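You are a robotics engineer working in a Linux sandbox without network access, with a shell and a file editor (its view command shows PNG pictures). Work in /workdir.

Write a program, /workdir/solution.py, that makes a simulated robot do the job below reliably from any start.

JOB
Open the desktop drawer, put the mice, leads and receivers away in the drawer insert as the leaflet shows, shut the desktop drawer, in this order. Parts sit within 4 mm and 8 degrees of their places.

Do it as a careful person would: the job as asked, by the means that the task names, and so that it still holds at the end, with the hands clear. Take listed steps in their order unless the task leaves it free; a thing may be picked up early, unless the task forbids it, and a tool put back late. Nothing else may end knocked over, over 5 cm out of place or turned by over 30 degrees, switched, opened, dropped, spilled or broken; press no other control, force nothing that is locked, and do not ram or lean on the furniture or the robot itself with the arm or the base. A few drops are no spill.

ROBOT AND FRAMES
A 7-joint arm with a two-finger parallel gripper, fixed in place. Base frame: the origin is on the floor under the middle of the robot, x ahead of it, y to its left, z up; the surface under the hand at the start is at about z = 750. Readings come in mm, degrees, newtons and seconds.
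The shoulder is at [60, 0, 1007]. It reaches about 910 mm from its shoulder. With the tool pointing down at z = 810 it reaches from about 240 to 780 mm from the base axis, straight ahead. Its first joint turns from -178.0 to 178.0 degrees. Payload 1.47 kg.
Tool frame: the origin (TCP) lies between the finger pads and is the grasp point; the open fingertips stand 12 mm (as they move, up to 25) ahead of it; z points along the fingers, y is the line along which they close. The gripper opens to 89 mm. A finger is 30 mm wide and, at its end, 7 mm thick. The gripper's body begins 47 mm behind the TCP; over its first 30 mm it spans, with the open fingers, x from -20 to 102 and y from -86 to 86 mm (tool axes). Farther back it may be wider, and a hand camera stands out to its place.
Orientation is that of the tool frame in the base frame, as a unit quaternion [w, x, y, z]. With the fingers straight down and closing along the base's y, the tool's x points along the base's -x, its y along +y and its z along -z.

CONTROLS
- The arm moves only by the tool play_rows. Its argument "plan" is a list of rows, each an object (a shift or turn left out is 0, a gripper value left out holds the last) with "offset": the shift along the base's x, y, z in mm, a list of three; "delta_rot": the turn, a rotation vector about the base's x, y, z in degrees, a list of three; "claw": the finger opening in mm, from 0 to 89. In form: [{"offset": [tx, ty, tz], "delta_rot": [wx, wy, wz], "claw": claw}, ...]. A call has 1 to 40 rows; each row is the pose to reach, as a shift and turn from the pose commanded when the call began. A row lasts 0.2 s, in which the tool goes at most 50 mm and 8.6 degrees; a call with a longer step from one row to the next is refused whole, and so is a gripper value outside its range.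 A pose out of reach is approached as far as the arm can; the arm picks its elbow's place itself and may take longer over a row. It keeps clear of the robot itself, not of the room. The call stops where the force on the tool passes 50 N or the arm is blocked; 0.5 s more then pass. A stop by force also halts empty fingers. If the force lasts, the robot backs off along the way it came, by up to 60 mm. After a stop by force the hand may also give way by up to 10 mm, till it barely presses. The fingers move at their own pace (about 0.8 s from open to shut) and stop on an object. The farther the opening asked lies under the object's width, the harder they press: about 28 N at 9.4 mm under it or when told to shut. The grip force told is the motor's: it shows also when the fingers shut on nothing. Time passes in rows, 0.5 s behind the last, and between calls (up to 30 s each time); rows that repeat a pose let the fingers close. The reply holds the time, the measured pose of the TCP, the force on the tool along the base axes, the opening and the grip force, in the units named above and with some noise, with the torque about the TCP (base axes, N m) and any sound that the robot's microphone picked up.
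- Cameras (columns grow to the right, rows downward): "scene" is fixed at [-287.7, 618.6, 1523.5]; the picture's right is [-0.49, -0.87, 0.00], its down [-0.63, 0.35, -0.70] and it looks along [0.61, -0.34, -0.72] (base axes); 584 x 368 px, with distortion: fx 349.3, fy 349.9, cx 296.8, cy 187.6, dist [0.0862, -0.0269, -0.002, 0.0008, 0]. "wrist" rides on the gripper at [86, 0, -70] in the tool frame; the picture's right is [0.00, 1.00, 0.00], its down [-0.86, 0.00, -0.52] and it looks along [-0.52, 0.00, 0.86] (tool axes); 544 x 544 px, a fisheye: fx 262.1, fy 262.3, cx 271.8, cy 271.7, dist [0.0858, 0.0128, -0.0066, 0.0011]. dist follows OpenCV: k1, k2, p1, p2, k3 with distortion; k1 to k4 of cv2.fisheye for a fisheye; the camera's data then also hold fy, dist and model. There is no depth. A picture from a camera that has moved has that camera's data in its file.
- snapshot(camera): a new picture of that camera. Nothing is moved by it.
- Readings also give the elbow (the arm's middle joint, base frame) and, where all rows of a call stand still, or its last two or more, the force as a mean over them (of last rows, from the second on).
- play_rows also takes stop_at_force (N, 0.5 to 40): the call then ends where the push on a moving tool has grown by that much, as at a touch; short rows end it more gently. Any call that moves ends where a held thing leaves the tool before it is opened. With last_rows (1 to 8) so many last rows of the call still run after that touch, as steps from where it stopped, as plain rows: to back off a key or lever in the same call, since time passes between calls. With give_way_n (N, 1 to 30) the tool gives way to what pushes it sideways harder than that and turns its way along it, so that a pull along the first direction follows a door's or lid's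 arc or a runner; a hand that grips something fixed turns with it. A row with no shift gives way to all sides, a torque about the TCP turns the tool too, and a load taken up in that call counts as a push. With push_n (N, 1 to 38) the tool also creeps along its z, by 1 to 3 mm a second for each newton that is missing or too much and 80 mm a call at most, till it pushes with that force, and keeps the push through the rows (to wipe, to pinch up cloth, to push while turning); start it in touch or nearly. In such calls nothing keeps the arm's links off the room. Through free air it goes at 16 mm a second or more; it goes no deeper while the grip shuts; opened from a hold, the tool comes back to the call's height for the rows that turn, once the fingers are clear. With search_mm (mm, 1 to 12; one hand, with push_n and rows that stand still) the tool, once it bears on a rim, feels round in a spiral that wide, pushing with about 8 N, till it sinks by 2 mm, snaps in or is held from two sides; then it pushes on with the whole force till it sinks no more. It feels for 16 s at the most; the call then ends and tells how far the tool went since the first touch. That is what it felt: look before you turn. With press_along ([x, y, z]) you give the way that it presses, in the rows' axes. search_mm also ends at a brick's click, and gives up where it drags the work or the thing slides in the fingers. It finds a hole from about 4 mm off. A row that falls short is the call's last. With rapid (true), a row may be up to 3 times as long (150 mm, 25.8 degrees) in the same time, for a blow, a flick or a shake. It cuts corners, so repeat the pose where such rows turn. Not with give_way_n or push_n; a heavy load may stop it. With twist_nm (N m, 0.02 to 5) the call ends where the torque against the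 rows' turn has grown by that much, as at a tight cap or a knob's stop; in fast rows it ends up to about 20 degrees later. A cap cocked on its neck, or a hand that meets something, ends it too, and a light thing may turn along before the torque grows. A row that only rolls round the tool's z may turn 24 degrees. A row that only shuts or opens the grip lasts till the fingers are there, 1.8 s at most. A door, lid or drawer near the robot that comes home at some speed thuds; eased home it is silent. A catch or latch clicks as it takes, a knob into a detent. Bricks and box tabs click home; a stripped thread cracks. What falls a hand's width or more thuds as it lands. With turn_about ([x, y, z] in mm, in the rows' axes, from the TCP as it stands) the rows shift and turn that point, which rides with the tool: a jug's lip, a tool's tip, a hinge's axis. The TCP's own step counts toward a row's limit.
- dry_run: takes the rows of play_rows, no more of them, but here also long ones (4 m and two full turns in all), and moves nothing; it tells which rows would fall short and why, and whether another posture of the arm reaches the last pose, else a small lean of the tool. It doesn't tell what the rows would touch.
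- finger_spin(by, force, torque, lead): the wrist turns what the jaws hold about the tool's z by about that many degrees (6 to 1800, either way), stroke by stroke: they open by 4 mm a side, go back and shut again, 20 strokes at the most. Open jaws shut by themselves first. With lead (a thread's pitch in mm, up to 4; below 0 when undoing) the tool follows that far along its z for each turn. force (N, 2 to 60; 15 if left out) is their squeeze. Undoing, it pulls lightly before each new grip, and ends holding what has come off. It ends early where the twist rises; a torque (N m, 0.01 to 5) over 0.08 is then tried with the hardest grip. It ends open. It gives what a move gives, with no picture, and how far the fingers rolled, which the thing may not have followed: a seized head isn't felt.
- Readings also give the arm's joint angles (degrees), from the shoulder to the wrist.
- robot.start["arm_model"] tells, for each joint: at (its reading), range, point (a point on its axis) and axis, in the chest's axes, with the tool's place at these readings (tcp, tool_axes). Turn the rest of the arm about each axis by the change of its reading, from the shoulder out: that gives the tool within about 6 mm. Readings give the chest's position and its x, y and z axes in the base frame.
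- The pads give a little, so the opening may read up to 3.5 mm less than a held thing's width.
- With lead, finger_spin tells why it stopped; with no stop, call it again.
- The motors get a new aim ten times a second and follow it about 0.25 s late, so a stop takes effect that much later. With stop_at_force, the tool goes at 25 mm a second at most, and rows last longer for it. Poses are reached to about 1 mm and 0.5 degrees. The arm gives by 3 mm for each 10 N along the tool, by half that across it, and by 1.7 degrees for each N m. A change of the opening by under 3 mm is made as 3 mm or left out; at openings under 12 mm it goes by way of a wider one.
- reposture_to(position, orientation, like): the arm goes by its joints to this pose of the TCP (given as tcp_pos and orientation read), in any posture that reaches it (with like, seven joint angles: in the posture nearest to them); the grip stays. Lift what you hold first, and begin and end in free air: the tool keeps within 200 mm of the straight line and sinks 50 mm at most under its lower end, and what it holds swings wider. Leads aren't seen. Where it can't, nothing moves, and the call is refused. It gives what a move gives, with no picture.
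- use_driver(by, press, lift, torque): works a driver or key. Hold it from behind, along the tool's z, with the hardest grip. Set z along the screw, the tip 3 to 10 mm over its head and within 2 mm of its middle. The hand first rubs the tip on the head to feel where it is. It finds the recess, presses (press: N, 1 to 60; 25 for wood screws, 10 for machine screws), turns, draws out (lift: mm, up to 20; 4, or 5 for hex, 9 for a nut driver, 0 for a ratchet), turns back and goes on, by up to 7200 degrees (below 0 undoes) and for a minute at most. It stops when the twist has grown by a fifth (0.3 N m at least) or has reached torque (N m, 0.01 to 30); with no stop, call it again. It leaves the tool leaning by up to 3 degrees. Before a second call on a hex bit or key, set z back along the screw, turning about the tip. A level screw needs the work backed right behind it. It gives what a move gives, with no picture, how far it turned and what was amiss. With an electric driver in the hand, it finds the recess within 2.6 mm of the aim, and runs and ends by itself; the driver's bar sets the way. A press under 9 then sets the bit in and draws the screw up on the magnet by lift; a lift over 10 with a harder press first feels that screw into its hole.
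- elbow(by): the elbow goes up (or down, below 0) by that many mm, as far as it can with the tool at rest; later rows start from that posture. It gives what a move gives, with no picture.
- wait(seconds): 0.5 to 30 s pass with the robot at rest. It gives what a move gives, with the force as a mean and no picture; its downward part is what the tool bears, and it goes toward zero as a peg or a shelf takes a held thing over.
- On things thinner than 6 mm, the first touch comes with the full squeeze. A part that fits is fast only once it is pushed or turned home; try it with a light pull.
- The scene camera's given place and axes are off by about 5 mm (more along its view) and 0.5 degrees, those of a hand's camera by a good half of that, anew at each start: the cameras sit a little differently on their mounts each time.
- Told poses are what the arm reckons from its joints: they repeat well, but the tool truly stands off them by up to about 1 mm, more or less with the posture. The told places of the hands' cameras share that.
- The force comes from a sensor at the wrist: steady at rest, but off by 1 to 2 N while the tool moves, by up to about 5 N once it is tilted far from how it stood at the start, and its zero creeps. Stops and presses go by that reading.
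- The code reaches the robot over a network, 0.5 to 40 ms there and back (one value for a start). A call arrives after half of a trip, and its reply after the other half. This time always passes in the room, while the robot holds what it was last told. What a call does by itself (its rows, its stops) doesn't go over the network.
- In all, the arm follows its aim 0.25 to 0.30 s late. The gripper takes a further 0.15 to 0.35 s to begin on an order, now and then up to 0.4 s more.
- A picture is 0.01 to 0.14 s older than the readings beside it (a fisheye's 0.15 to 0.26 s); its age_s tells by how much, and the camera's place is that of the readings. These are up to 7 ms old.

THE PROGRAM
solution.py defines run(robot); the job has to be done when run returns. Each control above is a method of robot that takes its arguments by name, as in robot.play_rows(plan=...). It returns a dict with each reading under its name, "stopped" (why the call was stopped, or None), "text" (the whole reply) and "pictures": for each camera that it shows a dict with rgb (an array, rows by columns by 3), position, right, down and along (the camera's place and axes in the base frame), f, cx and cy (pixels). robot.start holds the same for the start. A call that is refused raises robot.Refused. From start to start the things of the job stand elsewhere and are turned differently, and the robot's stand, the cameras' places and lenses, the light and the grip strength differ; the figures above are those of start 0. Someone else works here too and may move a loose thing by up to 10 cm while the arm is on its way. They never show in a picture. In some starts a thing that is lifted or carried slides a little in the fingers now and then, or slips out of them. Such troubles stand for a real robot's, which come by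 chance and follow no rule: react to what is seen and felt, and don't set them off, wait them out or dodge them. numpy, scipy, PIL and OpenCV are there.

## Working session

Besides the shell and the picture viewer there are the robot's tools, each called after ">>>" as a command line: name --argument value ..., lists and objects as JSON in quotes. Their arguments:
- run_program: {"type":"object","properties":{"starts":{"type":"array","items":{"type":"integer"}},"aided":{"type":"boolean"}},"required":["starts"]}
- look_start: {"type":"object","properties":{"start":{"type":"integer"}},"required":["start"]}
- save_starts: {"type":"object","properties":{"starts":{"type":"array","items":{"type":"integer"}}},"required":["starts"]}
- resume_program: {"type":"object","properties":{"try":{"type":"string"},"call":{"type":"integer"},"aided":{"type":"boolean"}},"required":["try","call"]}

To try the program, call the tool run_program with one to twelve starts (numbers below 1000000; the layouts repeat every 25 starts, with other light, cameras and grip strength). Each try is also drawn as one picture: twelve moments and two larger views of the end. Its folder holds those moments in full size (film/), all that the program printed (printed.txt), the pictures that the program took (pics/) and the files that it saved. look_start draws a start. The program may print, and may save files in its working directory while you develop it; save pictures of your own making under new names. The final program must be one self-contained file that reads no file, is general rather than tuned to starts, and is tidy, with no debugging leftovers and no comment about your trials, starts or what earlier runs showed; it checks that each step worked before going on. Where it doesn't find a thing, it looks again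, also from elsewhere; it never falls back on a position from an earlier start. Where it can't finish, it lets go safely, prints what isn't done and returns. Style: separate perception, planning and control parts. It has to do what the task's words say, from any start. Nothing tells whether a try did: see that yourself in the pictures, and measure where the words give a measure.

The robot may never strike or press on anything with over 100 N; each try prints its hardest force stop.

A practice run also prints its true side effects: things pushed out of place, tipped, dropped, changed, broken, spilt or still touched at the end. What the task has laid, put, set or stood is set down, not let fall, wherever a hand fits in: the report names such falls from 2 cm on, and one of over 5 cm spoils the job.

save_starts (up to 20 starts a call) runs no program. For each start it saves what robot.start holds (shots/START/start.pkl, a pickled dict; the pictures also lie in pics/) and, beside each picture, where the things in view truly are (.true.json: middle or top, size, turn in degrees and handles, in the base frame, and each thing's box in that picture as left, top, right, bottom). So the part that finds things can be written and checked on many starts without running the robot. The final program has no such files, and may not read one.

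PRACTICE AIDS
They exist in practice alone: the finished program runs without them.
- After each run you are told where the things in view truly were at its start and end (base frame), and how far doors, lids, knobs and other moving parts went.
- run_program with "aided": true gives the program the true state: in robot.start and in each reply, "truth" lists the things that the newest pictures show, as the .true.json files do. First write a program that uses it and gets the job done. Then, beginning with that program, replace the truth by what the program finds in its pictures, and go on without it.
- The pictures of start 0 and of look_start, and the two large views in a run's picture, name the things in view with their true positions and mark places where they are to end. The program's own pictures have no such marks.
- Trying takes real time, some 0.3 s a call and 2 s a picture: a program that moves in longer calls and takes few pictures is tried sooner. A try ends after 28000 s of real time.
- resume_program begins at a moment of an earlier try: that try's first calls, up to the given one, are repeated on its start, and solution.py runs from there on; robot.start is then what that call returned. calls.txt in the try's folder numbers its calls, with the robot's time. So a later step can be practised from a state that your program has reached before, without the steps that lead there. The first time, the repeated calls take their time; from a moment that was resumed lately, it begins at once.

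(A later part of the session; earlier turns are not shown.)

View /workdir/v/l1.png

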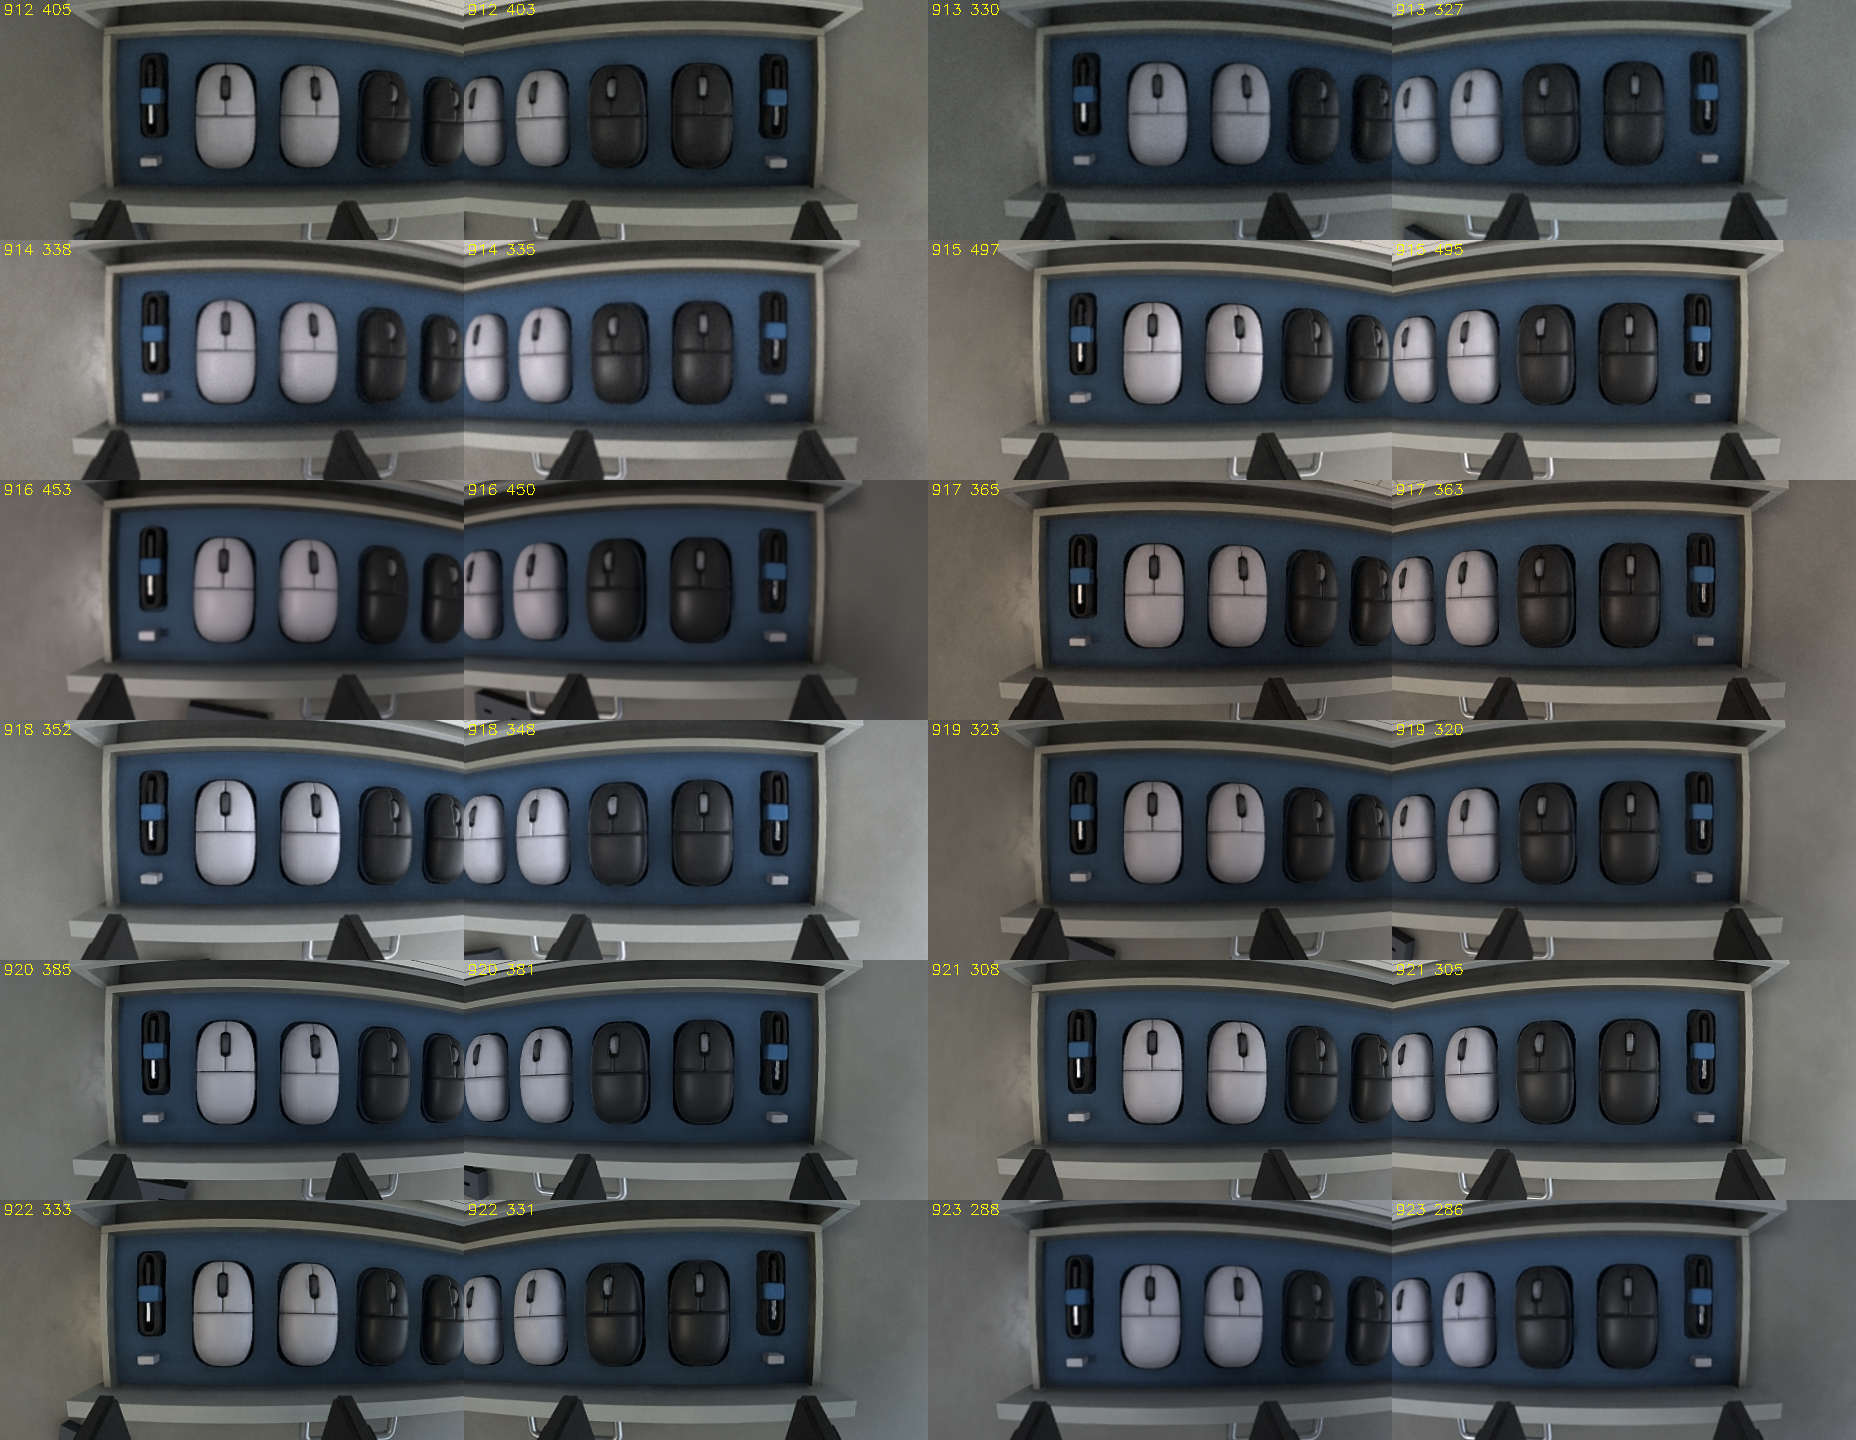

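View /workdir/v/l2.png

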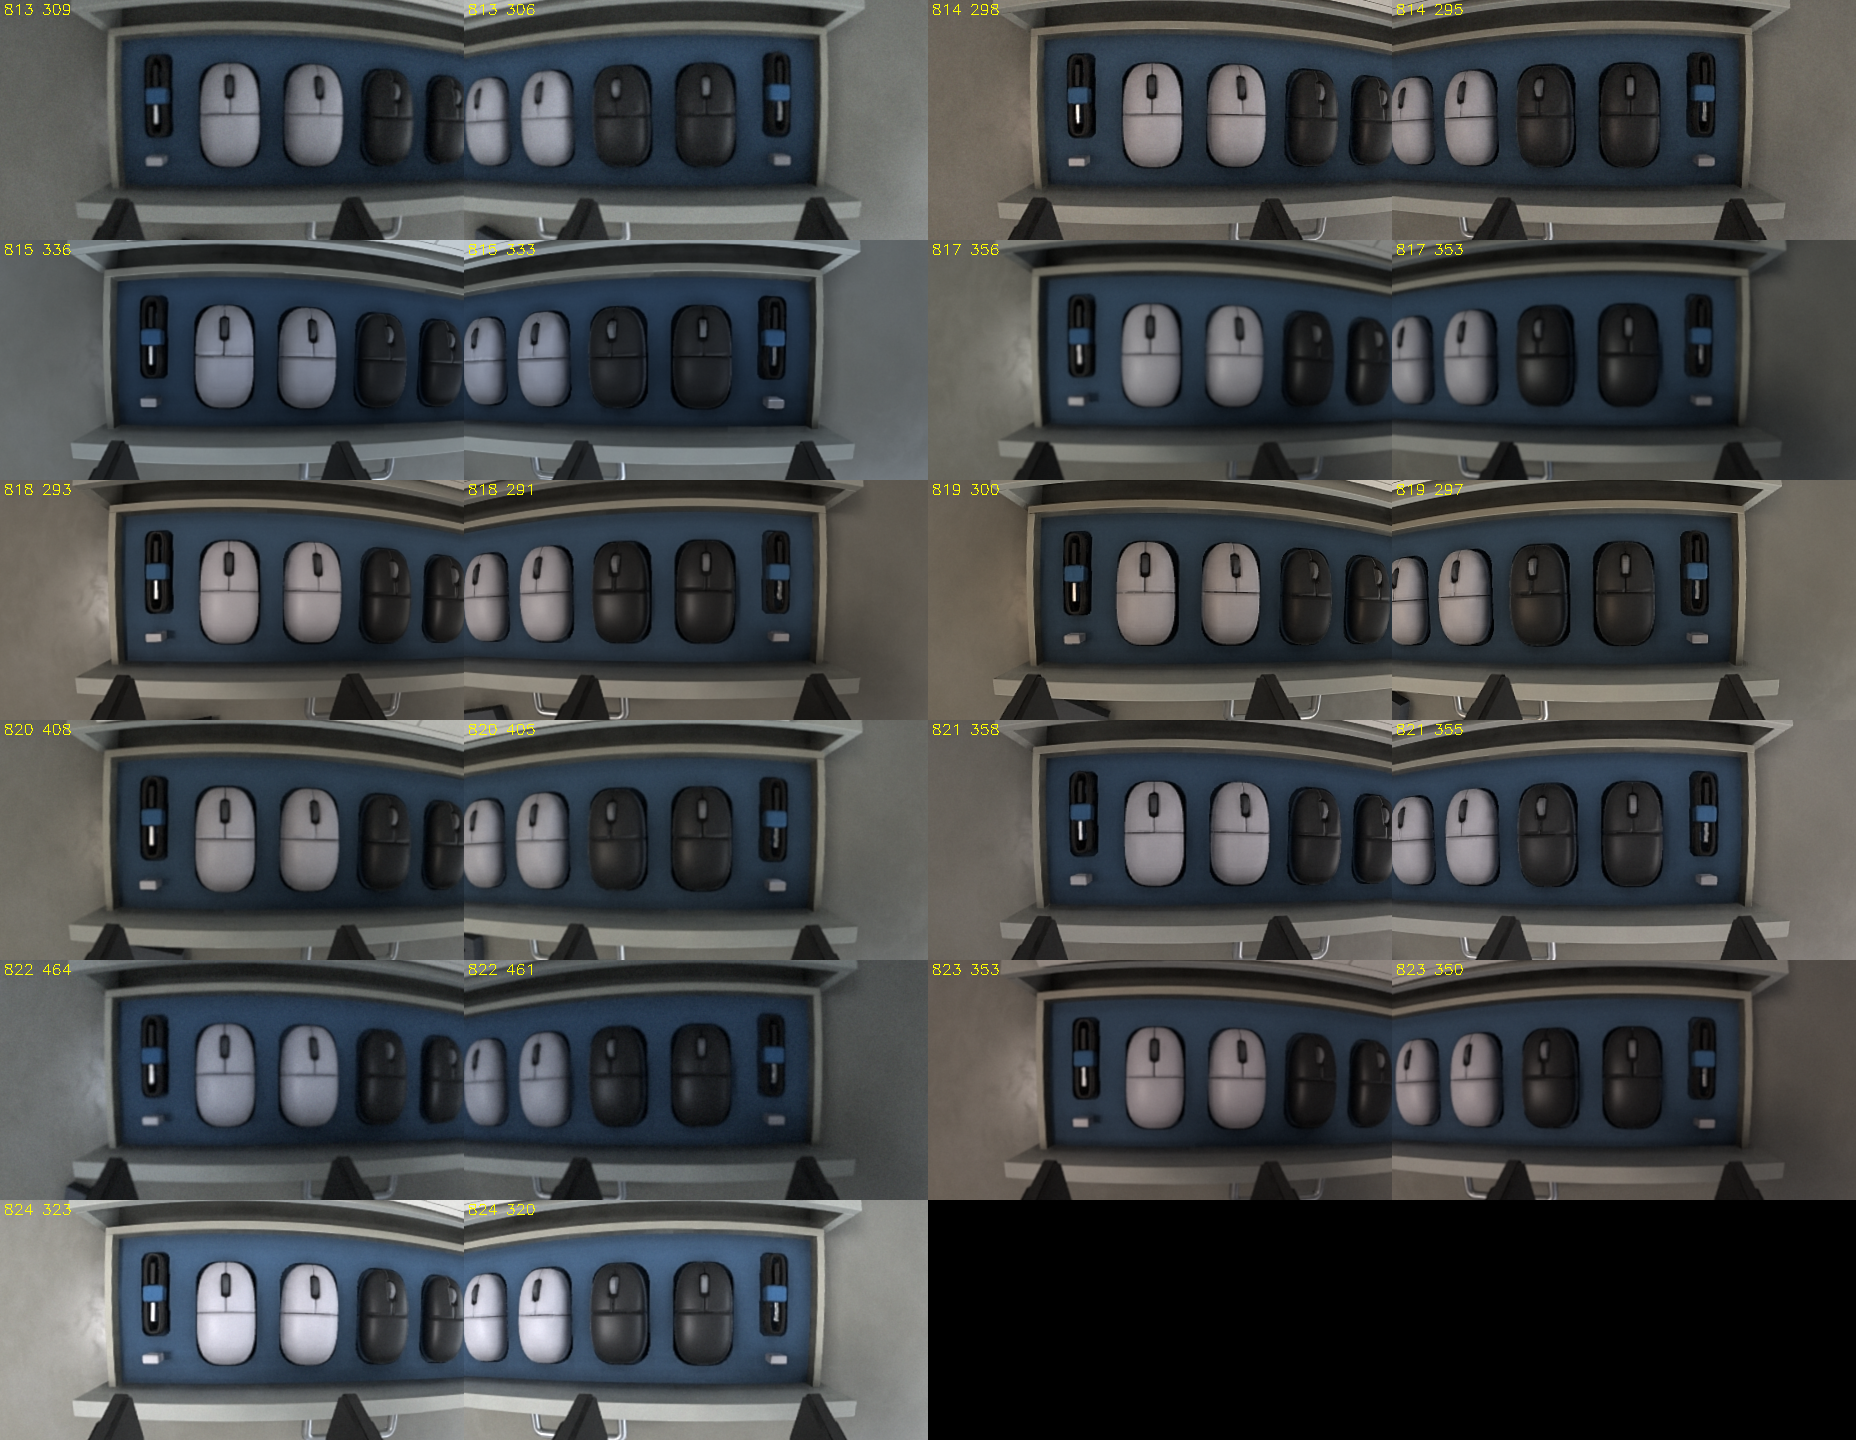

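>>> run_program --starts '[900,901,902,903,904,905,906,907,908,909,910,911]' --aided false

```text
start 900: the program ran to its end; ended at 534 s after 256 calls; force stops 0; side effects: none; picture: runs/061_start900/film.png
truly, at the start (base frame, mm): desktop drawer middle [532.0, 490.0, 780.0], slid to 0.0 (shut 0.0, open 165.0); white travel mouse middle [81.0, 520.0, 766.0], turned 22.0 degrees; white travel mouse middle [355.0, 370.0, 766.0], turned -63.0 degrees; black travel mouse middle [445.0, 56.0, 766.0], turned 71.0 degrees; black travel mouse middle [740.0, -31.0, 766.0], turned -115.0 degrees; tied lead middle [285.0, 272.0, 758.0], turned 62.0 degrees; white receiver middle [109.0, 405.0, 775.0], turned -37.0 degrees; tied lead middle [505.0, 330.0, 758.0], turned -158.0 degrees; white receiver middle [144.0, 378.0, 775.0], turned -37.0 degrees; leaflet middle [575.0, 533.0, 971.0], turned -45.0 degrees; receiver stand middle [126.0, 392.0, 760.0], turned -37.0 degrees
truly, at the end (base frame, mm): desktop drawer middle [532.0, 490.0, 780.0], slid to 0.0 (shut 0.0, open 165.0); leaflet middle [575.0, 533.0, 971.0], turned -45.0 degrees; receiver stand middle [126.0, 392.0, 760.0], turned -37.0 degrees
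truly, parts that move: desktop drawer slides from 0 (shut) to 165 (open) mm: 0 at the start, 0 to 165 on the way, 0 at the end
Everything is put away and the drawer is shut.

start 901: the program ran to its end; ended at 622 s after 298 calls; force stops 0; side effects: none; picture: runs/061_start901/film.png
truly, at the start (base frame, mm): desktop drawer middle [603.0, 490.0, 780.0], slid to 0.0 (shut 0.0, open 165.0); white travel mouse middle [328.0, 538.0, 766.0], turned -1.0 degrees; white travel mouse middle [458.0, 441.0, 766.0], turned 6.0 degrees; black travel mouse middle [730.0, 123.0, 766.0], turned -175.0 degrees; black travel mouse middle [614.0, 285.0, 766.0], turned -89.0 degrees; tied lead middle [523.0, 368.0, 758.0], turned -46.0 degrees; white receiver middle [176.0, 385.0, 775.0], turned -42.0 degrees; tied lead middle [572.0, 18.0, 758.0], turned 132.0 degrees; white receiver middle [209.0, 356.0, 775.0], turned -42.0 degrees; leaflet middle [646.0, 533.0, 971.0], turned -45.0 degrees; receiver stand middle [193.0, 371.0, 760.0], turned -42.0 degrees
truly, at the end (base frame, mm): desktop drawer middle [603.0, 490.0, 780.0], slid to -0.0 (shut 0.0, open 165.0); leaflet middle [646.0, 533.0, 971.0], turned -45.0 degrees; receiver stand middle [193.0, 371.0, 760.0], turned -42.0 degrees
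truly, parts that move: desktop drawer slides from 0 (shut) to 165 (open) mm: 0 at the start, 0 to 165 on the way, -0 at the end
Looking again, as the white mouse has moved.
Everything is put away and the drawer is shut.

start 902: the program ran to its end; ended at 662 s after 315 calls; force stops 0; side effects: none; picture: runs/061_start902/film.png
truly, at the start (base frame, mm): desktop drawer middle [673.0, -80.0, 780.0], slid to 0.0 (shut 0.0, open 165.0); white travel mouse middle [434.0, 154.0, 766.0], turned 49.0 degrees; white travel mouse middle [324.0, 24.0, 766.0], turned -171.0 degrees; black travel mouse middle [332.0, -234.0, 766.0], turned -164.0 degrees; black travel mouse middle [382.0, -473.0, 766.0], turned -146.0 degrees; tied lead middle [516.0, -290.0, 758.0], turned 94.0 degrees; white receiver middle [459.0, 45.0, 775.0], turned -84.0 degrees; tied lead middle [530.0, -205.0, 758.0], turned 110.0 degrees; white receiver middle [464.0, 2.0, 775.0], turned -84.0 degrees; leaflet middle [733.0, -90.0, 971.0], turned -91.0 degrees
truly, at the end (base frame, mm): desktop drawer middle [673.0, -80.0, 780.0], slid to 0.0 (shut 0.0, open 165.0); receiver stand middle [461.0, 24.0, 760.0], turned -84.0 degrees; leaflet middle [733.0, -90.0, 971.0], turned -91.0 degrees
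truly, parts that move: desktop drawer slides from 0 (shut) to 165 (open) mm: 0 at the start, 0 to 165 on the way, 0 at the end
Everything is put away and the drawer is shut.

start 903: the program ran to its end; ended at 4685 s after 1872 calls; force stops 0; side effects: none; picture: runs/061_start903/film.png
truly, at the start (base frame, mm): desktop drawer middle [673.0, -30.0, 780.0], slid to 0.0 (shut 0.0, open 165.0); white travel mouse middle [533.0, 383.0, 766.0], turned -89.0 degrees; white travel mouse middle [424.0, -40.0, 766.0], turned -24.0 degrees; black travel mouse middle [581.0, -458.0, 766.0], turned -8.0 degrees; black travel mouse middle [424.0, -443.0, 766.0], turned 154.0 degrees; tied lead middle [489.0, -195.0, 758.0], turned -146.0 degrees; white receiver middle [348.0, 211.0, 775.0], turned -97.0 degrees; tied lead middle [531.0, 15.0, 758.0], turned 179.0 degrees; white receiver middle [343.0, 168.0, 775.0], turned -97.0 degrees
truly, at the end (base frame, mm): desktop drawer middle [516.0, -30.0, 780.0], slid to 156.8 (shut 0.0, open 165.0); white travel mouse middle [380.0, 50.0, 766.0], turned -89.0 degrees; white travel mouse middle [385.0, -145.0, 766.0], turned -88.0 degrees; black travel mouse middle [330.0, -315.0, 766.0], turned 61.0 degrees; black travel mouse middle [541.0, -380.0, 766.0], turned -88.0 degrees; tied lead middle [390.0, -245.0, 758.0], turned 91.0 degrees; white receiver middle [524.0, -264.0, 809.0], turned 25.0 degrees; tied lead middle [556.0, 299.0, 758.0], turned -90.0 degrees; white receiver middle [504.0, 154.0, 785.0], turned -90.0 degrees; drawer insert middle [552.0, -45.0, 784.0], turned -90.0 degrees; leaflet middle [734.0, -30.0, 971.0], turned -90.0 degrees; receiver stand middle [346.0, 189.0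, 760.0], turned -96.0 degrees
truly, parts that move: desktop drawer slides from 0 (shut) to 165 (open) mm: 0 at the start, 0 to 165 on the way, 156.8 at the end; large binder clip handle turns from 0 (shut) to 32 (open) degrees: -0 at the start, -0 to -0 on the way, -0 at the end
Looking again, as the thing slipped out of the fingers.
Looking again, as the thing slipped out of the fingers.
Looking again, as the thing slipped out of the fingers.
Looking again, as the thing slipped out of the fingers.
Looking again, as the thing slipped out of the fingers.
Looking again, as the hand has met something.
Looking again, as the hand has met something.
Looking again, as the fingers have missed the receiver.
Looking again, as the fingers have missed the receiver.
Looking again, as the hand has met something.
Looking again, as the hand has met something.
Looking again, as the white mouse doesn't go into its place.
Looking again, as the hand has met something.
Looking again, as the hand has met something.
Looking again, as the thing slipped out of the fingers.
Looking again, as the hand has met something.
Looking again, as the hand has met something.
Looking again, as the white mouse doesn't go into its place.
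Looking again, as the white mouse doesn't go into its place.
Looking again, as the white mouse doesn't go into its place.
Looking again, as the receiver is no longer where it was.
Looking again, as the arm fell short of where it should go.
Looking again, as the arm fell short of where it should go.
Looking again, as the hand has met something.
Looking again, as the white mouse doesn't go into its place.
Looking again, as the receiver is no longer where it was.
Looking again, as the white mouse doesn't go into its place.
Looking again, as the hand has met something.
Looking again, as the receiver is no longer where it was.
Giving up, as the fingers have missed the receiver.
Not done: putting away a white mouse, putting away a white mouse, putting away a black mouse, putting away a black mouse, putting away a lead, putting away a lead, putting away a receiver, shutting the drawer.

start 904: the program ran to its end; ended at 804 s after 368 calls; force stops 0; side effects: none; picture: runs/061_start904/film.png
truly, at the start (base frame, mm): desktop drawer middle [638.0, 454.0, 780.0], slid to 0.0 (shut 0.0, open 165.0); white travel mouse middle [434.0, 354.0, 766.0], turned -32.0 degrees; white travel mouse middle [298.0, 521.0, 766.0], turned -161.0 degrees; black travel mouse middle [668.0, 228.0, 766.0], turned 6.0 degrees; black travel mouse middle [615.0, 84.0, 766.0], turned 65.0 degrees; tied lead middle [484.0, 240.0, 758.0], turned -80.0 degrees; white receiver middle [225.0, 418.0, 775.0], turned -57.0 degrees; tied lead middle [417.0, 146.0, 758.0], turned 63.0 degrees; white receiver middle [249.0, 381.0, 775.0], turned -57.0 degrees; leaflet middle [684.0, 500.0, 971.0], turned -45.0 degrees; receiver stand middle [237.0, 399.0, 760.0], turned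 -57.0 degrees
truly, at the end (base frame, mm): desktop drawer middle [638.0, 454.0, 780.0], slid to -0.0 (shut 0.0, open 165.0); leaflet middle [684.0, 500.0, 971.0], turned -45.0 degrees; receiver stand middle [238.0, 399.0, 760.0], turned -56.0 degrees
truly, parts that move: desktop drawer slides from 0 (shut) to 165 (open) mm: 0 at the start, 0 to 165 on the way, -0 at the end
Looking again, as the thing slipped out of the fingers.
Looking again, as the lead is no longer where it was.
Looking again, as the thing slipped out of the fingers.
Everything is put away and the drawer is shut.

start 905: the program ran to its end; ended at 828 s after 378 calls; force stops 0; side effects: none; picture: runs/061_start905/film.png
truly, at the start (base frame, mm): desktop drawer middle [673.0, -30.0, 780.0], slid to 0.0 (shut 0.0, open 165.0); white travel mouse middle [489.0, 123.0, 766.0], turned 10.0 degrees; white travel mouse middle [589.0, 426.0, 766.0], turned 124.0 degrees; black travel mouse middle [471.0, -337.0, 766.0], turned 34.0 degrees; black travel mouse middle [471.0, -171.0, 766.0], turned -70.0 degrees; tied lead middle [336.0, -19.0, 758.0], turned 159.0 degrees; white receiver middle [302.0, 195.0, 775.0], turned -96.0 degrees; tied lead middle [347.0, -439.0, 758.0], turned 164.0 degrees; white receiver middle [297.0, 151.0, 775.0], turned -96.0 degrees
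truly, at the end (base frame, mm): desktop drawer middle [673.0, -30.0, 780.0], slid to -0.0 (shut 0.0, open 165.0); leaflet middle [734.0, -30.0, 971.0], turned -90.0 degrees; receiver stand middle [300.0, 173.0, 760.0], turned -96.0 degrees
truly, parts that move: desktop drawer slides from 0 (shut) to 165 (open) mm: 0 at the start, 0 to 165 on the way, -0 at the end
Looking again, as the thing slipped out of the fingers.
Looking again, as the thing slipped out of the fingers.
Looking again, as the thing slipped out of the fingers.
Looking again, as the thing slipped out of the fingers.
Everything is put away and the drawer is shut.

start 906: the program ran to its end; ended at 632 s after 294 calls; force stops 0; side effects: none; picture: runs/061_start906/film.png
truly, at the start (base frame, mm): desktop drawer middle [673.0, -80.0, 780.0], slid to 0.0 (shut 0.0, open 165.0); white travel mouse middle [358.0, 392.0, 766.0], turned -37.0 degrees; white travel mouse middle [369.0, 77.0, 766.0], turned 176.0 degrees; black travel mouse middle [329.0, -320.0, 766.0], turned -144.0 degrees; black travel mouse middle [474.0, -183.0, 766.0], turned 8.0 degrees; tied lead middle [558.0, 17.0, 758.0], turned -164.0 degrees; white receiver middle [355.0, 245.0, 775.0], turned -79.0 degrees; tied lead middle [389.0, -132.0, 758.0], turned 29.0 degrees; white receiver middle [364.0, 202.0, 775.0], turned -79.0 degrees; leaflet middle [734.0, -70.0, 971.0], turned -89.0 degrees; receiver stand middle [359.0, 223.0, 760.0], turned -79.0 degrees
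truly, at the end (base frame, mm): desktop drawer middle [673.0, -80.0, 780.0], slid to -0.0 (shut 0.0, open 165.0); leaflet middle [734.0, -70.0, 971.0], turned -89.0 degrees; receiver stand middle [359.0, 223.0, 760.0], turned -79.0 degrees
truly, parts that move: desktop drawer slides from 0 (shut) to 165 (open) mm: 0 at the start, 0 to 165 on the way, -0 at the end
Looking again, as the thing slipped out of the fingers.
Everything is put away and the drawer is shut.

start 907: the program ran to its end; ended at 2013 s after 800 calls; force stops 0; side effects: none; picture: runs/061_start907/film.png
truly, at the start (base frame, mm): desktop drawer middle [603.0, 419.0, 780.0], slid to 0.0 (shut 0.0, open 165.0); white travel mouse middle [341.0, 393.0, 766.0], turned 83.0 degrees; white travel mouse middle [277.0, 635.0, 766.0], turned -65.0 degrees; black travel mouse middle [703.0, -76.0, 766.0], turned -28.0 degrees; black travel mouse middle [549.0, 154.0, 766.0], turned 63.0 degrees; tied lead middle [506.0, 32.0, 758.0], turned -82.0 degrees; white receiver middle [239.0, 259.0, 775.0], turned -38.0 degrees; tied lead middle [525.0, 342.0, 758.0], turned -138.0 degrees; white receiver middle [274.0, 232.0, 775.0], turned -38.0 degrees
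truly, at the end (base frame, mm): desktop drawer middle [603.0, 419.0, 780.0], slid to 0.0 (shut 0.0, open 165.0); leaflet middle [628.0, 474.0, 971.0], turned -46.0 degrees; receiver stand middle [257.0, 245.0, 760.0], turned -38.0 degrees
truly, parts that move: desktop drawer slides from 0 (shut) to 165 (open) mm: 0 at the start, 0 to 165 on the way, 0 at the end
Looking again, as the white mouse is no longer where it was.
Looking again, as the thing slipped out of the fingers.
Looking again, as the thing slipped out of the fingers.
Everything is put away and the drawer is shut.

start 908: the program ran to its end; ended at 562 s after 258 calls; force stops 0; side effects: none; picture: runs/061_start908/film.png
truly, at the start (base frame, mm): desktop drawer middle [673.0, -130.0, 780.0], slid to 0.0 (shut 0.0, open 165.0); white travel mouse middle [530.0, -33.0, 766.0], turned 143.0 degrees; white travel mouse middle [403.0, 217.0, 766.0], turned -114.0 degrees; black travel mouse middle [376.0, -217.0, 766.0], turned -53.0 degrees; black travel mouse middle [606.0, -497.0, 766.0], turned 91.0 degrees; tied lead middle [400.0, -77.0, 758.0], turned -87.0 degrees; white receiver middle [381.0, 96.0, 775.0], turned -108.0 degrees; tied lead middle [415.0, -490.0, 758.0], turned -3.0 degrees; white receiver middle [368.0, 54.0, 775.0], turned -108.0 degrees
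truly, at the end (base frame, mm): desktop drawer middle [673.0, -130.0, 780.0], slid to -0.0 (shut 0.0, open 165.0); leaflet middle [737.0, -100.0, 971.0], turned -89.0 degrees; receiver stand middle [374.0, 75.0, 760.0], turned -108.0 degrees
truly, parts that move: desktop drawer slides from 0 (shut) to 165 (open) mm: 0 at the start, 0 to 165 on the way, -0 at the end
Everything is put away and the drawer is shut.

start 909: the program ran to its end; ended at 869 s after 378 calls; force stops 0; side effects: none; picture: runs/061_start909/film.png
truly, at the start (base frame, mm): desktop drawer middle [80.0, 672.0, 780.0], slid to 0.0 (shut 0.0, open 165.0); white travel mouse middle [5.0, 453.0, 766.0], turned -175.0 degrees; white travel mouse middle [-267.0, 490.0, 766.0], turned 117.0 degrees; black travel mouse middle [268.0, 379.0, 766.0], turned -135.0 degrees; black travel mouse middle [462.0, 535.0, 766.0], turned 157.0 degrees; tied lead middle [170.0, 536.0, 758.0], turned -25.0 degrees; white receiver middle [-148.0, 327.0, 775.0], turned 17.0 degrees; tied lead middle [160.0, 384.0, 758.0], turned 34.0 degrees; white receiver middle [-106.0, 340.0, 775.0], turned 17.0 degrees
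truly, at the end (base frame, mm): desktop drawer middle [80.0, 672.0, 780.0], slid to 0.0 (shut 0.0, open 165.0); leaflet middle [80.0, 734.0, 971.0], turned 0.0 degrees; receiver stand middle [-127.0, 334.0, 760.0], turned 17.0 degrees
truly, parts that move: desktop drawer slides from 0 (shut) to 165 (open) mm: 0 at the start, 0 to 165 on the way, 0 at the end
Looking again, as the thing slipped out of the fingers.
Looking again, as the thing slipped out of the fingers.
Looking again, as the lead has moved.
Looking again, as the thing slipped out of the fingers.
Looking again, as the thing slipped out of the fingers.
Everything is put away and the drawer is shut.

start 910: the program ran to its end; ended at 1200 s after 522 calls; force stops 0; side effects: none; picture: runs/061_start910/film.png
truly, at the start (base frame, mm): desktop drawer middle [673.0, -130.0, 780.0], slid to 0.0 (shut 0.0, open 165.0); white travel mouse middle [430.0, -97.0, 766.0], turned -107.0 degrees; white travel mouse middle [433.0, 369.0, 766.0], turned 19.0 degrees; black travel mouse middle [448.0, -217.0, 766.0], turned -76.0 degrees; black travel mouse middle [336.0, -580.0, 766.0], turned -156.0 degrees; tied lead middle [356.0, -308.0, 758.0], turned -175.0 degrees; white receiver middle [444.0, 208.0, 775.0], turned -76.0 degrees; tied lead middle [434.0, -466.0, 758.0], turned 150.0 degrees; white receiver middle [455.0, 165.0, 775.0], turned -76.0 degrees; leaflet middle [734.0, -123.0, 971.0], turned -91.0 degrees
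truly, at the end (base frame, mm): desktop drawer middle [673.0, -130.0, 780.0], slid to 0.0 (shut 0.0, open 165.0); leaflet middle [734.0, -123.0, 971.0], turned -91.0 degrees; receiver stand middle [451.0, 186.0, 760.0], turned -76.0 degrees
truly, parts that move: desktop drawer slides from 0 (shut) to 165 (open) mm: 0 at the start, 0 to 165 on the way, 0 at the end
Looking again, as the thing slipped out of the fingers.
Looking again, as the thing slipped out of the fingers.
Looking again, as the thing slipped out of the fingers.
Looking again, as the thing slipped out of the fingers.
Everything is put away and the drawer is shut.

start 911: the program ran to its end; ended at 642 s after 306 calls; force stops 0; side effects: none; picture: runs/061_start911/film.png
truly, at the start (base frame, mm): desktop drawer middle [497.0, 525.0, 780.0], slid to 0.0 (shut 0.0, open 165.0); white travel mouse middle [241.0, 459.0, 766.0], turned 135.0 degrees; white travel mouse middle [62.0, 626.0, 766.0], turned 53.0 degrees; black travel mouse middle [531.0, 216.0, 766.0], turned 135.0 degrees; black travel mouse middle [521.0, 47.0, 766.0], turned -43.0 degrees; tied lead middle [657.0, 98.0, 758.0], turned 34.0 degrees; white receiver middle [70.0, 472.0, 775.0], turned -41.0 degrees; tied lead middle [429.0, 284.0, 758.0], turned -46.0 degrees; white receiver middle [103.0, 443.0, 775.0], turned -41.0 degrees; receiver stand middle [87.0, 457.0, 760.0], turned -41.0 degrees
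truly, at the end (base frame, mm): desktop drawer middle [497.0, 525.0, 780.0], slid to 0.0 (shut 0.0, open 165.0); leaflet middle [544.0, 561.0, 971.0], turned -46.0 degrees; receiver stand middle [87.0, 457.0, 760.0], turned -41.0 degrees
truly, parts that move: desktop drawer slides from 0 (shut) to 165 (open) mm: 0 at the start, 0 to 165 on the way, 0 at the end
Looking again, as the thing slipped out of the fingers.
Looking again, as the hand has met something.
Everything is put away and the drawer is shut.
```

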